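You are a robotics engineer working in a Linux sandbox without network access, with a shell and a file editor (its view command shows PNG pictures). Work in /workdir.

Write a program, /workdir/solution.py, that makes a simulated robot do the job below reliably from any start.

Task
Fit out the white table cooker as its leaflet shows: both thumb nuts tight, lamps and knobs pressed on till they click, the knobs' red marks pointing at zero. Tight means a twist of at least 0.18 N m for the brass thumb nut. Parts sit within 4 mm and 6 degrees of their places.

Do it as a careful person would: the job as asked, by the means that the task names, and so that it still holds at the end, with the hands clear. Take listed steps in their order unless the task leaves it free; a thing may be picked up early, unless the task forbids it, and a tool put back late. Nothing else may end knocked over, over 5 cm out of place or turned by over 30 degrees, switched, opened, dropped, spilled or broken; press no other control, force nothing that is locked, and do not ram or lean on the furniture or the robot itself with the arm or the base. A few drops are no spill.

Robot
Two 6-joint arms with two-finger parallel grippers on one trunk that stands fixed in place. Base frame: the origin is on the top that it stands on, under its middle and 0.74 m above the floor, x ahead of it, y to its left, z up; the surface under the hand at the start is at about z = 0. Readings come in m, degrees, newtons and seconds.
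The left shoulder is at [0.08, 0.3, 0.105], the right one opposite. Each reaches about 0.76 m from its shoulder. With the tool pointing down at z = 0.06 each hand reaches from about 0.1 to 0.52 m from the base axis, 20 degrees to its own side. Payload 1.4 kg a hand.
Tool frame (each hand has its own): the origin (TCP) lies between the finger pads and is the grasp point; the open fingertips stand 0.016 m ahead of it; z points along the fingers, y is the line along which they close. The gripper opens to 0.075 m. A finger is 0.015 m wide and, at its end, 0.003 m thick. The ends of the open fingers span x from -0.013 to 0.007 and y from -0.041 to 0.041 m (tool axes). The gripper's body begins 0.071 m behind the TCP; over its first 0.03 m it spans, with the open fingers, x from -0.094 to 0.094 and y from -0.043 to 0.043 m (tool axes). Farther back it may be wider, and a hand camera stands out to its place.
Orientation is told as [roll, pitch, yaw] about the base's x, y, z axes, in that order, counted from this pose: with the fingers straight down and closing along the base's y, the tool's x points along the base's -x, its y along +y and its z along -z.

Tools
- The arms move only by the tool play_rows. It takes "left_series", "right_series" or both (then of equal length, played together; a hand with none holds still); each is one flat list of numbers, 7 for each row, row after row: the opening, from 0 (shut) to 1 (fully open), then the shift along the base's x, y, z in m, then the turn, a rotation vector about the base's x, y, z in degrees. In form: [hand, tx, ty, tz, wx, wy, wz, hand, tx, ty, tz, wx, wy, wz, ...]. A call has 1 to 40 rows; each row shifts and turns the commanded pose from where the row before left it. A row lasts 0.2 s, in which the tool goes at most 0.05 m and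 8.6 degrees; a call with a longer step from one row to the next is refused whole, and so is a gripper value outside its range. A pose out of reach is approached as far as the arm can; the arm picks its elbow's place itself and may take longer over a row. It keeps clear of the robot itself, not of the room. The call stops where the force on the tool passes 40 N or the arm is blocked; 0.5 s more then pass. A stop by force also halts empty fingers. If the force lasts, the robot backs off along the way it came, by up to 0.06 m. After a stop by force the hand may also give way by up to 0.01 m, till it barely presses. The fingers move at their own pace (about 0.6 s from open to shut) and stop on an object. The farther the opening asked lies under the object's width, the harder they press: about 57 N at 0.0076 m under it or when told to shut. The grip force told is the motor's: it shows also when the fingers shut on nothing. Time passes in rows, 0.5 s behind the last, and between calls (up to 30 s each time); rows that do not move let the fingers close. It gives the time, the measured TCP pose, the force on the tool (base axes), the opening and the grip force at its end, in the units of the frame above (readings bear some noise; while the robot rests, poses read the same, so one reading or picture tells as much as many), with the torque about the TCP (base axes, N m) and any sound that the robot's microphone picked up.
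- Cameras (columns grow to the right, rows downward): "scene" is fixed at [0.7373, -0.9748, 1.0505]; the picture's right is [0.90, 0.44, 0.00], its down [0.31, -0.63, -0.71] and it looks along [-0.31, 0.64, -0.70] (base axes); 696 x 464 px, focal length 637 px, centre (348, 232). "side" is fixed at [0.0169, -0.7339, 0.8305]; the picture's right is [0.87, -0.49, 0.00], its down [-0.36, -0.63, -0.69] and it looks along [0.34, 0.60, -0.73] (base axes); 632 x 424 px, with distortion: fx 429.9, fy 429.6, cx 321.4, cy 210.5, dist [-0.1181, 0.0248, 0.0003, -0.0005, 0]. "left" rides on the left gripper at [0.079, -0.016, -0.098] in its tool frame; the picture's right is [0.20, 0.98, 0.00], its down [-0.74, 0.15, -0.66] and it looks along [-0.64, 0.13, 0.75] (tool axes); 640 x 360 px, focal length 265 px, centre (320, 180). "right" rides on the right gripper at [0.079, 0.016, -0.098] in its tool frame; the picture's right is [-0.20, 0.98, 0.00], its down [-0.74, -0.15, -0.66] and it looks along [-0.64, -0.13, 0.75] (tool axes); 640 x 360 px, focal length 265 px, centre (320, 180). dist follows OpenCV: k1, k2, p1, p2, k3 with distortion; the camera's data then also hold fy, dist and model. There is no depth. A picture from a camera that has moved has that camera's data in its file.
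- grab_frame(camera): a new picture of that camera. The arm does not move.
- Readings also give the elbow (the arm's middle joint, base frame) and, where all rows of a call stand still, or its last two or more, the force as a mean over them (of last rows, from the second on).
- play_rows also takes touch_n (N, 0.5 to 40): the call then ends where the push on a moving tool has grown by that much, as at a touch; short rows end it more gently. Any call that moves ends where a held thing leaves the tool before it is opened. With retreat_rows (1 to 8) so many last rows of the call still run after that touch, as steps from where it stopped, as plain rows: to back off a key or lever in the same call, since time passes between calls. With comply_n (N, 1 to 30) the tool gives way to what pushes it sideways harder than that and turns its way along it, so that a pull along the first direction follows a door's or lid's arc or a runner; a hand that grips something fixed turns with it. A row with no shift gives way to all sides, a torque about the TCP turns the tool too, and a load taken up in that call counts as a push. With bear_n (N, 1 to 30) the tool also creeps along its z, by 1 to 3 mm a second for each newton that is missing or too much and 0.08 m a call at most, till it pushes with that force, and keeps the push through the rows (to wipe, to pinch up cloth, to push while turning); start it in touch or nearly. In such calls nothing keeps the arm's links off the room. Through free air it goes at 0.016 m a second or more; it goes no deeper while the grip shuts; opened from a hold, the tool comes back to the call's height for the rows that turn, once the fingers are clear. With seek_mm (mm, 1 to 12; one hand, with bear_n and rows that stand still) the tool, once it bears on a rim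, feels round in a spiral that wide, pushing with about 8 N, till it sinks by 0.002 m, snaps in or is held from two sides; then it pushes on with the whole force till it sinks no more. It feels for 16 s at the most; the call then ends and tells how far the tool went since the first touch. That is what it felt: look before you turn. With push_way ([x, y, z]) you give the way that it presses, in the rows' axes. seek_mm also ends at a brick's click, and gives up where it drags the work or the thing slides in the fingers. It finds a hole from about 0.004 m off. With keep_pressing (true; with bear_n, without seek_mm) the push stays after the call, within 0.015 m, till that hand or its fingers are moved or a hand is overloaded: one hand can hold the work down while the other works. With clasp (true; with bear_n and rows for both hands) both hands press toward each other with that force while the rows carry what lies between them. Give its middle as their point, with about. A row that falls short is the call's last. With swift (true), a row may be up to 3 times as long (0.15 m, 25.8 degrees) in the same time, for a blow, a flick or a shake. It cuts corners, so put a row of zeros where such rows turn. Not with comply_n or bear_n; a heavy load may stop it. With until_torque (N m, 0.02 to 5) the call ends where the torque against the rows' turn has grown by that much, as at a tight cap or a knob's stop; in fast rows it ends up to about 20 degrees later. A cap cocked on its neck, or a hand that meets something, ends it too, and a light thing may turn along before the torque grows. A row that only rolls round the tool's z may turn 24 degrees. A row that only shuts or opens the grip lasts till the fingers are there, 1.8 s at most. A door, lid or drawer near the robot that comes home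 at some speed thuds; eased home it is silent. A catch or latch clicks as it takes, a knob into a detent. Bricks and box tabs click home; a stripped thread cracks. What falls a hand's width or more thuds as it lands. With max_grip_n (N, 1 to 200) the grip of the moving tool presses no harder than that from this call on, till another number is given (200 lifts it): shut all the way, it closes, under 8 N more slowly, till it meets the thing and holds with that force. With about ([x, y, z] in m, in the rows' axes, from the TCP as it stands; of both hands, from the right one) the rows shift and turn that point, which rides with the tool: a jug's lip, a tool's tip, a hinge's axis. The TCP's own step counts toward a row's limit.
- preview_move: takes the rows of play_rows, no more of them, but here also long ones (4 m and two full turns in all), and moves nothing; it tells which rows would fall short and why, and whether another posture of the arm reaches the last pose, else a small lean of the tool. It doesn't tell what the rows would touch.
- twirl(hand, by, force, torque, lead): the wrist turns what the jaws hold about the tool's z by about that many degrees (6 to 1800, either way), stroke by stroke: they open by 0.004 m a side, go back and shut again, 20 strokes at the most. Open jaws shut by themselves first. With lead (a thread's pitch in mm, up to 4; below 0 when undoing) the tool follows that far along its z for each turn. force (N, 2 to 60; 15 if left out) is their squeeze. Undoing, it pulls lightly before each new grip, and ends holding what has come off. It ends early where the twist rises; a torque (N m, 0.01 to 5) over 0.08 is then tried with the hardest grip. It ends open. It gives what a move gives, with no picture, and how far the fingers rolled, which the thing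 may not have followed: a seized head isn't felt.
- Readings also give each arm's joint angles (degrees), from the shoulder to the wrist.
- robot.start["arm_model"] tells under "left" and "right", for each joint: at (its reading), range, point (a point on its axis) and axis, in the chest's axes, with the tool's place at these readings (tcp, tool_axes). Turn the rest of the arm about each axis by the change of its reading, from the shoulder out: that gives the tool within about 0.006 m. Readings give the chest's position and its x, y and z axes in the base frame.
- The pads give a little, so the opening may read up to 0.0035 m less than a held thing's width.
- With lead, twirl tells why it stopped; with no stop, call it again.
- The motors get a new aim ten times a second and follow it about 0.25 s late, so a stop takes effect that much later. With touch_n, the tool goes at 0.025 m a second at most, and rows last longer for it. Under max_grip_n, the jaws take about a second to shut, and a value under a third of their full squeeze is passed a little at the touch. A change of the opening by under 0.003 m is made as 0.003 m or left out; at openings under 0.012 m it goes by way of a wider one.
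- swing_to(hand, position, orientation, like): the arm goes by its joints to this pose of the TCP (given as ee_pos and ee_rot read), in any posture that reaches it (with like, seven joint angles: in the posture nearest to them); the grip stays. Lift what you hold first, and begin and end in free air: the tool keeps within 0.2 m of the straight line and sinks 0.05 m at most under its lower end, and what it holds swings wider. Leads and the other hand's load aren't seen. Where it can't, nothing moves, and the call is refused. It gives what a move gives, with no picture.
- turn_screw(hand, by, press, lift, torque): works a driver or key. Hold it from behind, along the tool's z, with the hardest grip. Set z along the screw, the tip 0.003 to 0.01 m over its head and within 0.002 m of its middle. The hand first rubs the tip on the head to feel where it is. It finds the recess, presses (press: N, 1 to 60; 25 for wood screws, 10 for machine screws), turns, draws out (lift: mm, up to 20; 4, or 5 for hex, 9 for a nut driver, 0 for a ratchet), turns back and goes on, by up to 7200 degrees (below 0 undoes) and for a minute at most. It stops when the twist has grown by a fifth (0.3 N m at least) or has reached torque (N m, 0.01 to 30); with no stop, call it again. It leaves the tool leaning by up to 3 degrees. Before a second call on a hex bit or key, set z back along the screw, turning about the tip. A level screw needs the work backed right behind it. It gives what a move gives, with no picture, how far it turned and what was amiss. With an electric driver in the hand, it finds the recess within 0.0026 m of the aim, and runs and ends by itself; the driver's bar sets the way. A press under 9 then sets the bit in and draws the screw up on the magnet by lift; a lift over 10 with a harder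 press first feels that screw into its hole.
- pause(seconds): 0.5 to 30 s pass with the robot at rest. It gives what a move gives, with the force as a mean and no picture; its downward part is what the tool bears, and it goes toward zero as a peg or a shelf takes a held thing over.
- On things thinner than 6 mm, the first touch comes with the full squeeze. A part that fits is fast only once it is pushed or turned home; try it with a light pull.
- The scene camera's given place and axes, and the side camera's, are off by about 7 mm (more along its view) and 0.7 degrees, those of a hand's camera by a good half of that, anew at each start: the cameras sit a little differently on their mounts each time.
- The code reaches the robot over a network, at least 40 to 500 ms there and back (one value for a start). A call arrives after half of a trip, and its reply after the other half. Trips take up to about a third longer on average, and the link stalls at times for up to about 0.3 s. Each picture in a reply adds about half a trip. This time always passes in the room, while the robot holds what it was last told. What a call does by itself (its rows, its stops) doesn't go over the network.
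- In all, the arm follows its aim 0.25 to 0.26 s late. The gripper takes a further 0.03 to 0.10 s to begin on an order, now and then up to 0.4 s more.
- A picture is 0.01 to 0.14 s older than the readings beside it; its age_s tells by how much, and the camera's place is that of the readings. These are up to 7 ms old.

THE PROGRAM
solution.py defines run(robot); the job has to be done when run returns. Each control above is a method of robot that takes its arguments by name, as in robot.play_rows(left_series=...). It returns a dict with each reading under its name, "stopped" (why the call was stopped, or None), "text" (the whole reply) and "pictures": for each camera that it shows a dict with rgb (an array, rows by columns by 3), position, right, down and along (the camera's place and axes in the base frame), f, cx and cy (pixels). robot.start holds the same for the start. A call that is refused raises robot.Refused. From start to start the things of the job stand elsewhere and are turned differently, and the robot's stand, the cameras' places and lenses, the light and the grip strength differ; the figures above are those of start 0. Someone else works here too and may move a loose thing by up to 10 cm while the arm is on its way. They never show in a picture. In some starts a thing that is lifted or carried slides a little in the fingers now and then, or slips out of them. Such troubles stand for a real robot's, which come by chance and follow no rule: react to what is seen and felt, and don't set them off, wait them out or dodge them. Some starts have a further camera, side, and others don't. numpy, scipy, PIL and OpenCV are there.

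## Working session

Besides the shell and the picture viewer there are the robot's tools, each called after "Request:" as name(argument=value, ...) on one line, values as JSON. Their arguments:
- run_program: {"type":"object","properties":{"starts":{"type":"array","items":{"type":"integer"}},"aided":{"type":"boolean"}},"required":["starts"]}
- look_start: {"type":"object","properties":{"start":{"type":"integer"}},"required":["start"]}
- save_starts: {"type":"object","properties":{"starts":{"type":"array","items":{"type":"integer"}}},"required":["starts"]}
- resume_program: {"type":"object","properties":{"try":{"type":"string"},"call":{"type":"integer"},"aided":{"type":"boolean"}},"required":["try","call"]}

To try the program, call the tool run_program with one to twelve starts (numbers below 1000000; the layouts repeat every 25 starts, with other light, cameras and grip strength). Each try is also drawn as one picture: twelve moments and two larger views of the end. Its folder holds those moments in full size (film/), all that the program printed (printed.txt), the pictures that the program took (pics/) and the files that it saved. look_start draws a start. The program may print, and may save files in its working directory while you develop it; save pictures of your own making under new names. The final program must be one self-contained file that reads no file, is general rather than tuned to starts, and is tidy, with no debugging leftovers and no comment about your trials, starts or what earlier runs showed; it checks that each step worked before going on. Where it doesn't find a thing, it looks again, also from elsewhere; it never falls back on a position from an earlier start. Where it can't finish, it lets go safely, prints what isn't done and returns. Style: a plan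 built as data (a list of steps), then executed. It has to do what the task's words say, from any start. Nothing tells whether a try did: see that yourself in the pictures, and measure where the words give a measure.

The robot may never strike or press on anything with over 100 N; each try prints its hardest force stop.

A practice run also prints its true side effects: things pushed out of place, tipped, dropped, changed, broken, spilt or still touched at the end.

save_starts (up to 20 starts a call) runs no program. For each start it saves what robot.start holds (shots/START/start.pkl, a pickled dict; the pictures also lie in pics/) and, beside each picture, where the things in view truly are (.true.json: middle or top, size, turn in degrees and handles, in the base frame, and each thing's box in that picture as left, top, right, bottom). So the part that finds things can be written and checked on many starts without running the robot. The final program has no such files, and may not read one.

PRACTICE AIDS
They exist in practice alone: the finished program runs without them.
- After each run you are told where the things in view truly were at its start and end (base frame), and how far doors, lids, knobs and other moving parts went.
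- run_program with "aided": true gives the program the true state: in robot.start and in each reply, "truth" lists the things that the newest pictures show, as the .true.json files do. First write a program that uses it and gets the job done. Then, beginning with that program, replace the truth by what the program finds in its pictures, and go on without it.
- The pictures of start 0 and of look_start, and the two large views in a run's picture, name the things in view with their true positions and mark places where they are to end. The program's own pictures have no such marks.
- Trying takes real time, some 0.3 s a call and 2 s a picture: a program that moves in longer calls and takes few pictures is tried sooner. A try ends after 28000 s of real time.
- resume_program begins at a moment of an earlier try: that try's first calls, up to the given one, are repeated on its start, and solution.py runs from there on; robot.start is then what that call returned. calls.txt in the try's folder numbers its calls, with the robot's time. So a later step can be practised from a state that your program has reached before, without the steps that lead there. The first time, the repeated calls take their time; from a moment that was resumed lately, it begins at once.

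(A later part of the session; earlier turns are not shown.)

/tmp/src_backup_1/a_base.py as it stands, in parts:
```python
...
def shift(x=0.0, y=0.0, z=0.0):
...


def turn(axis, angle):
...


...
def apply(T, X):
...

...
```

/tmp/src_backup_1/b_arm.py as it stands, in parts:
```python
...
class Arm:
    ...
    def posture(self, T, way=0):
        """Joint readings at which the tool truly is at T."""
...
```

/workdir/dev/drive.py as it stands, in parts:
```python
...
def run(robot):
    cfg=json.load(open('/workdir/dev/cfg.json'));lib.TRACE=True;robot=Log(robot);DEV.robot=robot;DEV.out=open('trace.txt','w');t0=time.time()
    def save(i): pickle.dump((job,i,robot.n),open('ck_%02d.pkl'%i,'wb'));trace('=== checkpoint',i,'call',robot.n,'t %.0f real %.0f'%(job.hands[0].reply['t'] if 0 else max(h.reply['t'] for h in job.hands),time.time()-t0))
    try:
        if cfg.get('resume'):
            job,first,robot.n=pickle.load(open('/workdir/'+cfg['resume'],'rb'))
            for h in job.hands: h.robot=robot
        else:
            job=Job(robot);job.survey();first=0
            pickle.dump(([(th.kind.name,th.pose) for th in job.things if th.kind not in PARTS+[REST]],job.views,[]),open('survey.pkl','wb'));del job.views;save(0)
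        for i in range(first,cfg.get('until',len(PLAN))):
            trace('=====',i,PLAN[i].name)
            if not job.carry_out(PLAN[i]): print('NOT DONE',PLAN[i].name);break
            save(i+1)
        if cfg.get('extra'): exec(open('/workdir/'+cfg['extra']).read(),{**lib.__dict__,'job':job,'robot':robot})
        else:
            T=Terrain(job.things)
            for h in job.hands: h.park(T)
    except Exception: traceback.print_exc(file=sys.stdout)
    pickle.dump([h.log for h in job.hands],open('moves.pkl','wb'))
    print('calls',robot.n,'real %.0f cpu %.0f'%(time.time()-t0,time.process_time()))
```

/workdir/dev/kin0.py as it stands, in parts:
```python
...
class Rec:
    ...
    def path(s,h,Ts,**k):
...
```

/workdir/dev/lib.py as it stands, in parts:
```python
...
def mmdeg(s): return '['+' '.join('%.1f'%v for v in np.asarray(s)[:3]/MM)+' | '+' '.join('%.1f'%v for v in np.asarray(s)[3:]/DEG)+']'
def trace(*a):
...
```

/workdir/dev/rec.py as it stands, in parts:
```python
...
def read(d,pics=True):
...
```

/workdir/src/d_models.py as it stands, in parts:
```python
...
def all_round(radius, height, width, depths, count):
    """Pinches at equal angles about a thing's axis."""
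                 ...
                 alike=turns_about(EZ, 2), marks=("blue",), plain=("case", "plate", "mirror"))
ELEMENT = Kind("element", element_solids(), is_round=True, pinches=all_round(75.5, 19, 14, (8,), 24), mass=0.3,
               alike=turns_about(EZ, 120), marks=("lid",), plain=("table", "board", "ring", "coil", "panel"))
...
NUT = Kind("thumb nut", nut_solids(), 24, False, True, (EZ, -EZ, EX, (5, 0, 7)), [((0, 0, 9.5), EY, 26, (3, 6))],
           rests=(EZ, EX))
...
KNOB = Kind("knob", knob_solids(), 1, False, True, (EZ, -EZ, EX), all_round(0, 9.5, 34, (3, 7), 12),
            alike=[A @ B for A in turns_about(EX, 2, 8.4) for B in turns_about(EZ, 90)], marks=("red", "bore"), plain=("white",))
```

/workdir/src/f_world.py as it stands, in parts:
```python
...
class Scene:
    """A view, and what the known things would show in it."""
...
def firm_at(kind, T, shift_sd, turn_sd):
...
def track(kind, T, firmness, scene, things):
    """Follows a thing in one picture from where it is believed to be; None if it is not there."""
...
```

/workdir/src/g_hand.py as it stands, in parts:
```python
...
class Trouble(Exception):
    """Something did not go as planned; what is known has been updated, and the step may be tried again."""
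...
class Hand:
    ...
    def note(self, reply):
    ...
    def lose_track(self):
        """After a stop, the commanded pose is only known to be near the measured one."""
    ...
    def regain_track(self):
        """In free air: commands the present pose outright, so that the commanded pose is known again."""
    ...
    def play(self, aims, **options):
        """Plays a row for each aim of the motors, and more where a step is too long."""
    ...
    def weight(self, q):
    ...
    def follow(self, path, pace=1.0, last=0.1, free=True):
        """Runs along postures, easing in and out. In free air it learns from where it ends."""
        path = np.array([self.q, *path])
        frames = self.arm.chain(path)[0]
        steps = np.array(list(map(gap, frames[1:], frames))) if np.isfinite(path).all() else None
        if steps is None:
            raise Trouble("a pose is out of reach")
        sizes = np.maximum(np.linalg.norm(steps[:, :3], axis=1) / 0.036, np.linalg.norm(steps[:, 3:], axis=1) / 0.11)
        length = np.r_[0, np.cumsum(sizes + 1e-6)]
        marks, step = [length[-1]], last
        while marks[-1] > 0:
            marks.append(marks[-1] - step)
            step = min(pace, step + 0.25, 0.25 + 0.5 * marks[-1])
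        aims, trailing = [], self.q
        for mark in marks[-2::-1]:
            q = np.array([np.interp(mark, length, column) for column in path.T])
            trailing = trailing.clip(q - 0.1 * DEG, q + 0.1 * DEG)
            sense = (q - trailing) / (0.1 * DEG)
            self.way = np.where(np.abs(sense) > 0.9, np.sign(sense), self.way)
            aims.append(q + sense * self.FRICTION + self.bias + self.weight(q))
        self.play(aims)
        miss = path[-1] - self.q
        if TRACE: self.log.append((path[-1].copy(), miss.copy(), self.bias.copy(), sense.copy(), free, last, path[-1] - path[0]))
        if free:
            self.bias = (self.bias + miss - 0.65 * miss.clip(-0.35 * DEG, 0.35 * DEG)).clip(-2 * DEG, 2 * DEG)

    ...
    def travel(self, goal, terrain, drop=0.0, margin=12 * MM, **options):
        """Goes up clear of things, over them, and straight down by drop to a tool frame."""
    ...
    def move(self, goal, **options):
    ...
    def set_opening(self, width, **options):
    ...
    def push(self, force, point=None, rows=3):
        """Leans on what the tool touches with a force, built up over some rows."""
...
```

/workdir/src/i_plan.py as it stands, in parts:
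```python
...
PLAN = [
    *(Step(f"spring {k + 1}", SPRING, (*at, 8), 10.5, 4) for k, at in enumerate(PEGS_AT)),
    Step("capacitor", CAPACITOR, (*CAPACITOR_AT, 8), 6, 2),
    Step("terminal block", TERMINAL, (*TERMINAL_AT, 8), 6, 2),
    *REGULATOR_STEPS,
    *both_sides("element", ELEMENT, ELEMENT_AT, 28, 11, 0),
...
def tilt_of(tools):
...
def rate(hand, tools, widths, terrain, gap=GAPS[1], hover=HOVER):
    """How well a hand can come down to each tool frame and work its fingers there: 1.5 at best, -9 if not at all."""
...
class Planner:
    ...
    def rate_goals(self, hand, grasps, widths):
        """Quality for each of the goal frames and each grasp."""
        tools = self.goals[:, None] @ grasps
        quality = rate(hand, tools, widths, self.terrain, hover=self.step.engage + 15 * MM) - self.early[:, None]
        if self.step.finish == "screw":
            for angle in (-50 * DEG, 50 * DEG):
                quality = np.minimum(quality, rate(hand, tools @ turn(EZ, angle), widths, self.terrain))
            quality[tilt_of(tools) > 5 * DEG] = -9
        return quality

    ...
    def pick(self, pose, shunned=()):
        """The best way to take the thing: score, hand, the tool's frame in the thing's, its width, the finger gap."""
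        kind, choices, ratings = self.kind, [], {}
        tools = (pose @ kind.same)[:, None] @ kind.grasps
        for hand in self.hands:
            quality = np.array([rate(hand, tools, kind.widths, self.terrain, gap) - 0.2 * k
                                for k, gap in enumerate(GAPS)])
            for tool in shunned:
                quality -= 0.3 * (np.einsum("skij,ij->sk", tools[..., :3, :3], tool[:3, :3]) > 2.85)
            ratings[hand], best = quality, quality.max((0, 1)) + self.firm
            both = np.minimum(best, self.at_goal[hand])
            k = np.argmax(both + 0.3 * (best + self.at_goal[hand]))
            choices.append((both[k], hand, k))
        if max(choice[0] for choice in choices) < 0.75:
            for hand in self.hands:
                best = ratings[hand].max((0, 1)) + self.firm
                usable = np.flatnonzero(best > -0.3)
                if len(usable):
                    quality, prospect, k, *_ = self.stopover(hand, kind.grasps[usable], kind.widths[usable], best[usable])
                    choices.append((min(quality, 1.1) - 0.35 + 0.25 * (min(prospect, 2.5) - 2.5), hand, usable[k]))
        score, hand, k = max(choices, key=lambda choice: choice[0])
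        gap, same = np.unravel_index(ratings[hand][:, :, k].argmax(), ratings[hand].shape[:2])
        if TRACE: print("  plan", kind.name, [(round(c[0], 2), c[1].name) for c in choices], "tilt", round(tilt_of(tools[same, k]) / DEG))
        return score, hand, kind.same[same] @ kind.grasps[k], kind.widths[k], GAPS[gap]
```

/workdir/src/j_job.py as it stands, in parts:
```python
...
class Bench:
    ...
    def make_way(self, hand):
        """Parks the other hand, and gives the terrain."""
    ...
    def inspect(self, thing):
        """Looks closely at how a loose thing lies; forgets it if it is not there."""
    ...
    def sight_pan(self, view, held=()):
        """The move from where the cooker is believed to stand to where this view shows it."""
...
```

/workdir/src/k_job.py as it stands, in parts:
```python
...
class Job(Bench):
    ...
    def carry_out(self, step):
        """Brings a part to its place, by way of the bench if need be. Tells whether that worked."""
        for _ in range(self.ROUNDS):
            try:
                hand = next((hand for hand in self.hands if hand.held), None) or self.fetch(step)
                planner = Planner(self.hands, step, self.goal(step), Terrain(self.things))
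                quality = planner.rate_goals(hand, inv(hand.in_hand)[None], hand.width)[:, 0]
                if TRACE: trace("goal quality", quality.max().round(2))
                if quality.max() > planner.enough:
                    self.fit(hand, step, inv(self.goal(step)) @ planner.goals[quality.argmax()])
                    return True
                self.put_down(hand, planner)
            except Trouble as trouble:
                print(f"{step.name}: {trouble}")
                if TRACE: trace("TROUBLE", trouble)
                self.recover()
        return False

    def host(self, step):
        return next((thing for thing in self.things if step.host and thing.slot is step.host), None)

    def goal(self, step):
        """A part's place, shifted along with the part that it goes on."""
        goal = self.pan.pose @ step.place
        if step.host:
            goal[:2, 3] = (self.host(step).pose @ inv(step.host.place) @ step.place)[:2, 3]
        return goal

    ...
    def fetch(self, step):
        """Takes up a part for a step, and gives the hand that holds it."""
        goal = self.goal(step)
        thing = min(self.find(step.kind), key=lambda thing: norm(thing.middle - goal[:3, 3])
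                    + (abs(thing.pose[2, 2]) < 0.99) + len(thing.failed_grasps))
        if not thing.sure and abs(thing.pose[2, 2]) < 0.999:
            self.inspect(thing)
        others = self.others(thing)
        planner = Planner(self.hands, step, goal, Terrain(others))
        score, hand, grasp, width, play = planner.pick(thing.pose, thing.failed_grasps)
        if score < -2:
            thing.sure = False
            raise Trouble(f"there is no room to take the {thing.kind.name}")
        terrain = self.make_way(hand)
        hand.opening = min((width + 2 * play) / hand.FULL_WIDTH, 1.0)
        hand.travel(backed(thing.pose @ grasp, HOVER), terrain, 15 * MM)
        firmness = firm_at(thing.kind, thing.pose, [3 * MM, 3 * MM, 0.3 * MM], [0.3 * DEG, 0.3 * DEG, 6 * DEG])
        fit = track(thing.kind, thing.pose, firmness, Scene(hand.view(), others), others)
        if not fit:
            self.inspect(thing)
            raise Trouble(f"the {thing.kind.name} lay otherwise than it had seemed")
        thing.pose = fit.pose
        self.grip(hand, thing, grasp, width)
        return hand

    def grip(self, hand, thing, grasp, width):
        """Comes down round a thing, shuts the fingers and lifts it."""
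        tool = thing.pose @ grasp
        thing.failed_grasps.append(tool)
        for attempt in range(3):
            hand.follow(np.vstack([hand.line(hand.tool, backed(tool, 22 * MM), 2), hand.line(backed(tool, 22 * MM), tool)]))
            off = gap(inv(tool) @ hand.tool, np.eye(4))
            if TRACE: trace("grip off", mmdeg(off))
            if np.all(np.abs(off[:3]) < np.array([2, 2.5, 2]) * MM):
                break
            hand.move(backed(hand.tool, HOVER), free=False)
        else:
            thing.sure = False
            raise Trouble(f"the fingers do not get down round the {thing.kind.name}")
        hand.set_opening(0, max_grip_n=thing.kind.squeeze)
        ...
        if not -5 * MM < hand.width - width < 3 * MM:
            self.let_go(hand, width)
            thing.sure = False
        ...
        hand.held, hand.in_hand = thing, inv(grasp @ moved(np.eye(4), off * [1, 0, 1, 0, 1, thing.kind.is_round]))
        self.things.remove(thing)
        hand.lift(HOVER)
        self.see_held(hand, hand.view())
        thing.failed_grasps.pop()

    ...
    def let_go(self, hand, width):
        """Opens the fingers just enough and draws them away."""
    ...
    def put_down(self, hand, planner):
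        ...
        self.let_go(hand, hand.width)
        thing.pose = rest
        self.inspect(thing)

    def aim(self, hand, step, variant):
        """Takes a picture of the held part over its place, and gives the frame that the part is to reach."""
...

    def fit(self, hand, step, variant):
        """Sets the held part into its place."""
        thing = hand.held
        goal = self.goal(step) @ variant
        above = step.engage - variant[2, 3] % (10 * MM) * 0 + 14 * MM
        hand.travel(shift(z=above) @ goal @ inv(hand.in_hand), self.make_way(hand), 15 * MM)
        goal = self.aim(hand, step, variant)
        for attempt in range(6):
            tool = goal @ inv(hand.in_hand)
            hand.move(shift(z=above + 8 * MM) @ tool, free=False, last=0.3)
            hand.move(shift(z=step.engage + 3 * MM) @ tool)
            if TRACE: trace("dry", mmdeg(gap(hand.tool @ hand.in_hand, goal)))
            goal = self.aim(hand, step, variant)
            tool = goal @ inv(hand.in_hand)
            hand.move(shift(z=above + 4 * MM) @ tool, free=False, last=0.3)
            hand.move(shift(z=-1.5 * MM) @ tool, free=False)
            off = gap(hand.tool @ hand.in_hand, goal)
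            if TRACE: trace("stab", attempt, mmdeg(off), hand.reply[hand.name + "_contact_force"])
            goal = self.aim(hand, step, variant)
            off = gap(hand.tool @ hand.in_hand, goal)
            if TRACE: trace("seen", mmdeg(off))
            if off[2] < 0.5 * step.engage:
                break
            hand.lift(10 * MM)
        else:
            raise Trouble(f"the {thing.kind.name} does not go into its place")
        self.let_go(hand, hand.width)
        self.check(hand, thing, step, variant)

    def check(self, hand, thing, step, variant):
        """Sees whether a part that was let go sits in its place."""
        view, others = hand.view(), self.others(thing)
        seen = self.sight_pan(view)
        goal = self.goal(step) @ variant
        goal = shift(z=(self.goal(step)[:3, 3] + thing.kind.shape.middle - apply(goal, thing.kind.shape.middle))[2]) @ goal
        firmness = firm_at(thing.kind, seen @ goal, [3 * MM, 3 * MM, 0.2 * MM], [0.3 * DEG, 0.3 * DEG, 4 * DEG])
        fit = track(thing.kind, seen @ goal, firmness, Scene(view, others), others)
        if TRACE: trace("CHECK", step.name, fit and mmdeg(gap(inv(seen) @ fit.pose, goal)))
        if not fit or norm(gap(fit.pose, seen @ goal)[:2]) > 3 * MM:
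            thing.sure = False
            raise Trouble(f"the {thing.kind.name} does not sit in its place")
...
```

View /workdir/v/a.png

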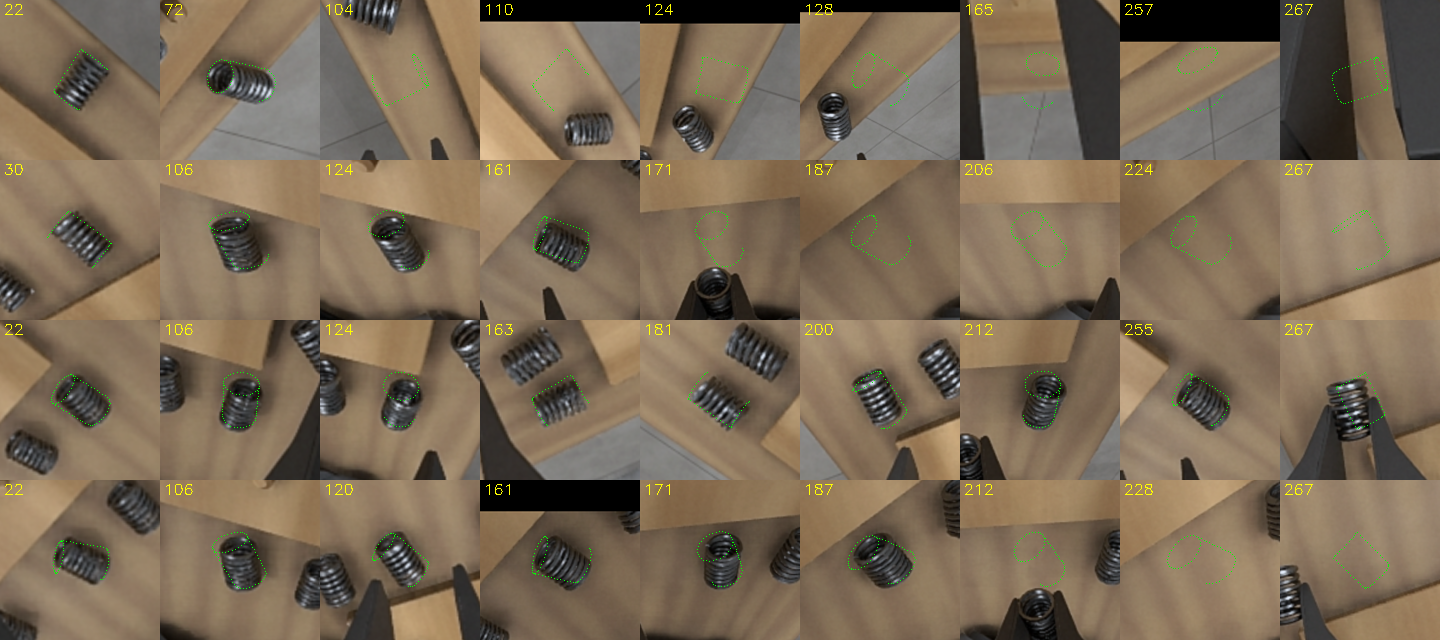

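```bash
cd /workdir; python3 - <<'E'
def sub(f,a,b,n=1):
    s=open(f).read(); assert a in s,(f,a); open(f,'w').write(s.replace(a,b,n))
sub('src/d_models.py','all_round(75.5, 19, 14, (8,), 24)','all_round(75.5, 19, 14, (3.5,), 24)')
sub('src/g_hand.py','''        if free:
''','''        if free and np.abs(miss).max() < 1.5 * DEG:
''')
s=open('src/k_job.py').read()
i=s.index('    def fit(self');j=s.index('    def check(self')
s=s[:i]+'''    def fit(self, hand, step, variant):
        """Sets the held part into its place."""
        thing = hand.held
        early = (apply(variant, thing.kind.shape.middle) - thing.kind.shape.middle)[2]
        above = shift(z=step.engage - early + 15 * MM)
        hand.travel(above @ self.goal(step) @ variant @ inv(hand.in_hand), self.make_way(hand), 15 * MM)
        goal = self.aim(hand, step, variant)
        for attempt in range(10):
            tool = goal @ inv(hand.in_hand)
            if attempt % 2 and MODE == 1:
                hand.note(hand.robot.play_rows(**{hand.name + "_series": [0.0] * 14}, bear_n=5, seek_mm=4, push_way=[0, 0, -1]))
                hand.lose_track()
                if TRACE: trace("SEEK", hand.reply["text"][:400])
            elif attempt % 2 and MODE == 2:
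                turns = np.arange(1, 21) * 72 * DEG
                sway = np.r_[np.linspace(2, 7, 17), 4, 2, 0] * MM
                aims = hand.arm.posture(np.array([shift(r * math.cos(a), r * math.sin(a), -4 * MM) @ tool for r, a in zip(sway, turns)]), hand.way)
                hand.play(list(aims + hand.bias + hand.weight(hand.q)))
                if TRACE: trace("WIGGLE")
            else:
                if attempt:
                    hand.move(shift(z=6 * MM) @ above @ tool, free=False, last=0.3)
                    if hand.adrift:
                        hand.regain_track()
                hand.move(shift(z=-2.5 * MM) @ tool, free=False)
            if TRACE: trace("stab", attempt, mmdeg(gap(hand.tool @ hand.in_hand, goal)), hand.reply[hand.name + "_contact_force"])
            goal = self.aim(hand, step, variant)
            high = (apply(hand.tool @ hand.in_hand, thing.kind.feet) - apply(goal, thing.kind.feet))[:, 2]
            if TRACE: trace("seen", mmdeg(gap(hand.tool @ hand.in_hand, goal)), "high %.1f %.1f early %.0f" % (high.min() / MM, high.max() / MM, early / MM))
            if step.finish == "screw" and high.mean() < step.engage + 5 * MM:
                self.screw(hand, step, goal)
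                break
            if step.finish == "press" and high.mean() < step.engage + 5 * MM * (step.kind is KNOB) - 4 * MM * (step.kind is not KNOB):
                if self.press(hand, step, goal):
                    break
            if step.finish == "lay" and high.max() < (step.engage - early) * 0.6:
                break
        else:
            raise Trouble(f"the {thing.kind.name} does not go into its place")
        self.let_go(hand, thing.width)
        self.check(hand, thing, step, variant)

    def press(self, hand, step, goal):
        point = apply(hand.in_hand, hand.held.kind.shape.middle)
        hand.set_opening(0, max_grip_n=200)
        for force in (6, 12, 18, 24, 30):
            hand.push(-force * EZ, point)
            if TRACE: trace("push", force, mmdeg(gap(hand.tool @ hand.in_hand, goal)), hand.reply[hand.name + "_contact_force"], {k: v for k, v in hand.reply.items() if "sound" in k}, hand.reply["text"][:120].replace("\\n", " "))
            if "click" in hand.reply["text"]:
                break
        heard = "click" in hand.reply["text"]
        if TRACE and heard: trace(hand.reply["text"], list(hand.reply))
        hand.push(-EZ, point)
        self.aim(hand, step, np.eye(4))
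        return heard

    def screw(self, hand, step, goal):
        for k in range(8):
            hand.note(hand.robot.twirl(hand=hand.name, by=(360, 720, 1800)[min(k, 2)], force=15, torque=0.3, lead=(0.8, 1.5)[MODE % 2]))
            if TRACE: trace("twirl", hand.reply["t"], mmdeg(gap(hand.tool @ hand.in_hand, goal)), hand.reply["stopped"], hand.reply["text"].split("t: ")[0][:500], list(hand.reply) if k == 0 else "")
            view = hand.view()
            seen = self.sight_pan(view) @ self.goal(step)
            pose = shift(z=(hand.tool @ hand.in_hand)[2, 3] - seen[2, 3]) @ seen
            track(NUT, pose, firm_at(NUT, pose, [0.3 * MM, 0.3 * MM, 4 * MM], DEG), Scene(view, self.things), self.things)
            if "twist" in hand.reply["text"] and "no stop" not in hand.reply["text"] and k > 1 and pose[2, 3] < 0.046:
                break
        hand.lose_track()

'''+s[j:]
s=s.replace('''        self.things.remove(thing)
        hand.lift''','''        thing.width = hand.width
        self.things.remove(thing)
        hand.lift''').replace('''        thing.pose = rest
        self.inspect(thing)
''','''        thing.pose, thing.sure = rest, True
        self.refresh(hand, thing)
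''').replace('''        firmness = firm_at(thing.kind, thing.pose, [3 * MM, 3 * MM, 0.3 * MM], [0.3 * DEG, 0.3 * DEG, 6 * DEG])
        fit = track(thing.kind, thing.pose, firmness, Scene(hand.view(), others), others)
        if not fit:
            self.inspect(thing)
            raise Trouble(f"the {thing.kind.name} lay otherwise than it had seemed")
        thing.pose = fit.pose
        self.grip(hand, thing, grasp, width)
        return hand
''','''        self.refresh(hand, thing)
        self.grip(hand, thing, grasp, width)
        return hand

    def refresh(self, hand, thing):
        """Takes a picture of a loose thing under the hand, and corrects its place by it."""
        others = self.others(thing)
        firmness = firm_at(thing.kind, thing.pose, [3 * MM, 3 * MM, 0.3 * MM], [0.3 * DEG, 0.3 * DEG, 6 * DEG])
        fit = track(thing.kind, thing.pose, firmness, Scene(hand.view(), others), others)
        if not fit:
            self.inspect(thing)
            raise Trouble(f"the {thing.kind.name} lay otherwise than it had seemed")
        thing.pose = fit.pose
''').replace('''next((thing for thing in self.things if step.host and thing.slot is step.host), None)''','''next((thing for thing in self.things if step.host and thing.slot is step.host), None)''').replace("if step.host:\n","if self.host(step):\n")
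open('src/k_job.py','w').write(s)
sub('src/i_plan.py','''            for angle in (-50 * DEG, 50 * DEG):
                quality = np.minimum(quality, rate(hand, tools @ turn(EZ, angle), widths, self.terrain))
            quality[tilt_of(tools) > 5 * DEG] = -9
''','''            for angle in (-50 * DEG, 50 * DEG):
                quality += 0.2 * (rate(hand, tools @ turn(EZ, angle), widths, self.terrain).clip(0) - 1.5)
            quality[tilt_of(tools) > 7 * DEG] = -9
''')
sub('src/i_plan.py','if TRACE: print("  plan", kind.name, [(round(c[0], 2), c[1].name) for c in choices]','if TRACE: trace("plan", kind.name, ["%.2f %s" % (c[0], c[1].name) for c in choices]')
sub('src/h_survey.py','if TRACE: print(','if TRACE: trace(',9)
sub('dev/drive.py','''        for i in range(first,cfg.get('until',len(PLAN))):
''','''        start=os.getcwd().split('start')[-1];lib.MODE=cfg.get('mode',{}).get(start,0)
        for i in [i for i in cfg.get('steps',{}).get(start,range(cfg.get('until',len(PLAN)))) if i>=first]:
''')
sub('dev/drive.py','''print('NOT DONE',PLAN[i].name);break''','''
                print('NOT DONE',PLAN[i].name)
                if not cfg.get('steps') or any(h.held for h in job.hands): break''')
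sub('src/k_job.py','''                print(f"{step.name}: {trouble}")
''','''                if not TRACE: print(f"{step.name}: {trouble}")
''')
E
python3 - <<'E'
import json
A=[8,9,12,17,18,13];B=[12,13,15,16,14];C=[0,1,2,10,6,7];D=[6,7,8,9,12,15,18]
st={51:B,56:A,57:B,58:C,61:A,62:D,65:C,67:B,69:A,73:D,53:C,52:D}
json.dump({'steps':st,'mode':{s:k%3 for k,s in enumerate(sorted(st))}},open('/workdir/dev/cfg.json','w'))
E
cat dev/cfg.json; export OMP_NUM_THREADS=1; python3 -c "
import sys; sys.path.insert(0,'dev'); import drive"; (while sleep 20; do free -m | sed -n 2p; done > /tmp/mem.txt &) 
```

```text
{"steps": {"51": [12, 13, 15, 16, 14], "56": [8, 9, 12, 17, 18, 13], "57": [12, 13, 15, 16, 14], "58": [0, 1, 2, 10, 6, 7], "61": [8, 9, 12, 17, 18, 13], "62": [6, 7, 8, 9, 12, 15, 18], "65": [0, 1, 2, 10, 6, 7], "67": [12, 13, 15, 16, 14], "69": [8, 9, 12, 17, 18, 13], "73": [6, 7, 8, 9, 12, 15, 18], "53": [0, 1, 2, 10, 6, 7], "52": [6, 7, 8, 9, 12, 15, 18]}, "mode": {"51": 0, "52": 1, "53": 2, "56": 0, "57": 1, "58": 2, "61": 0, "62": 1, "65": 2, "67": 0, "69": 1, "73": 2}}
```

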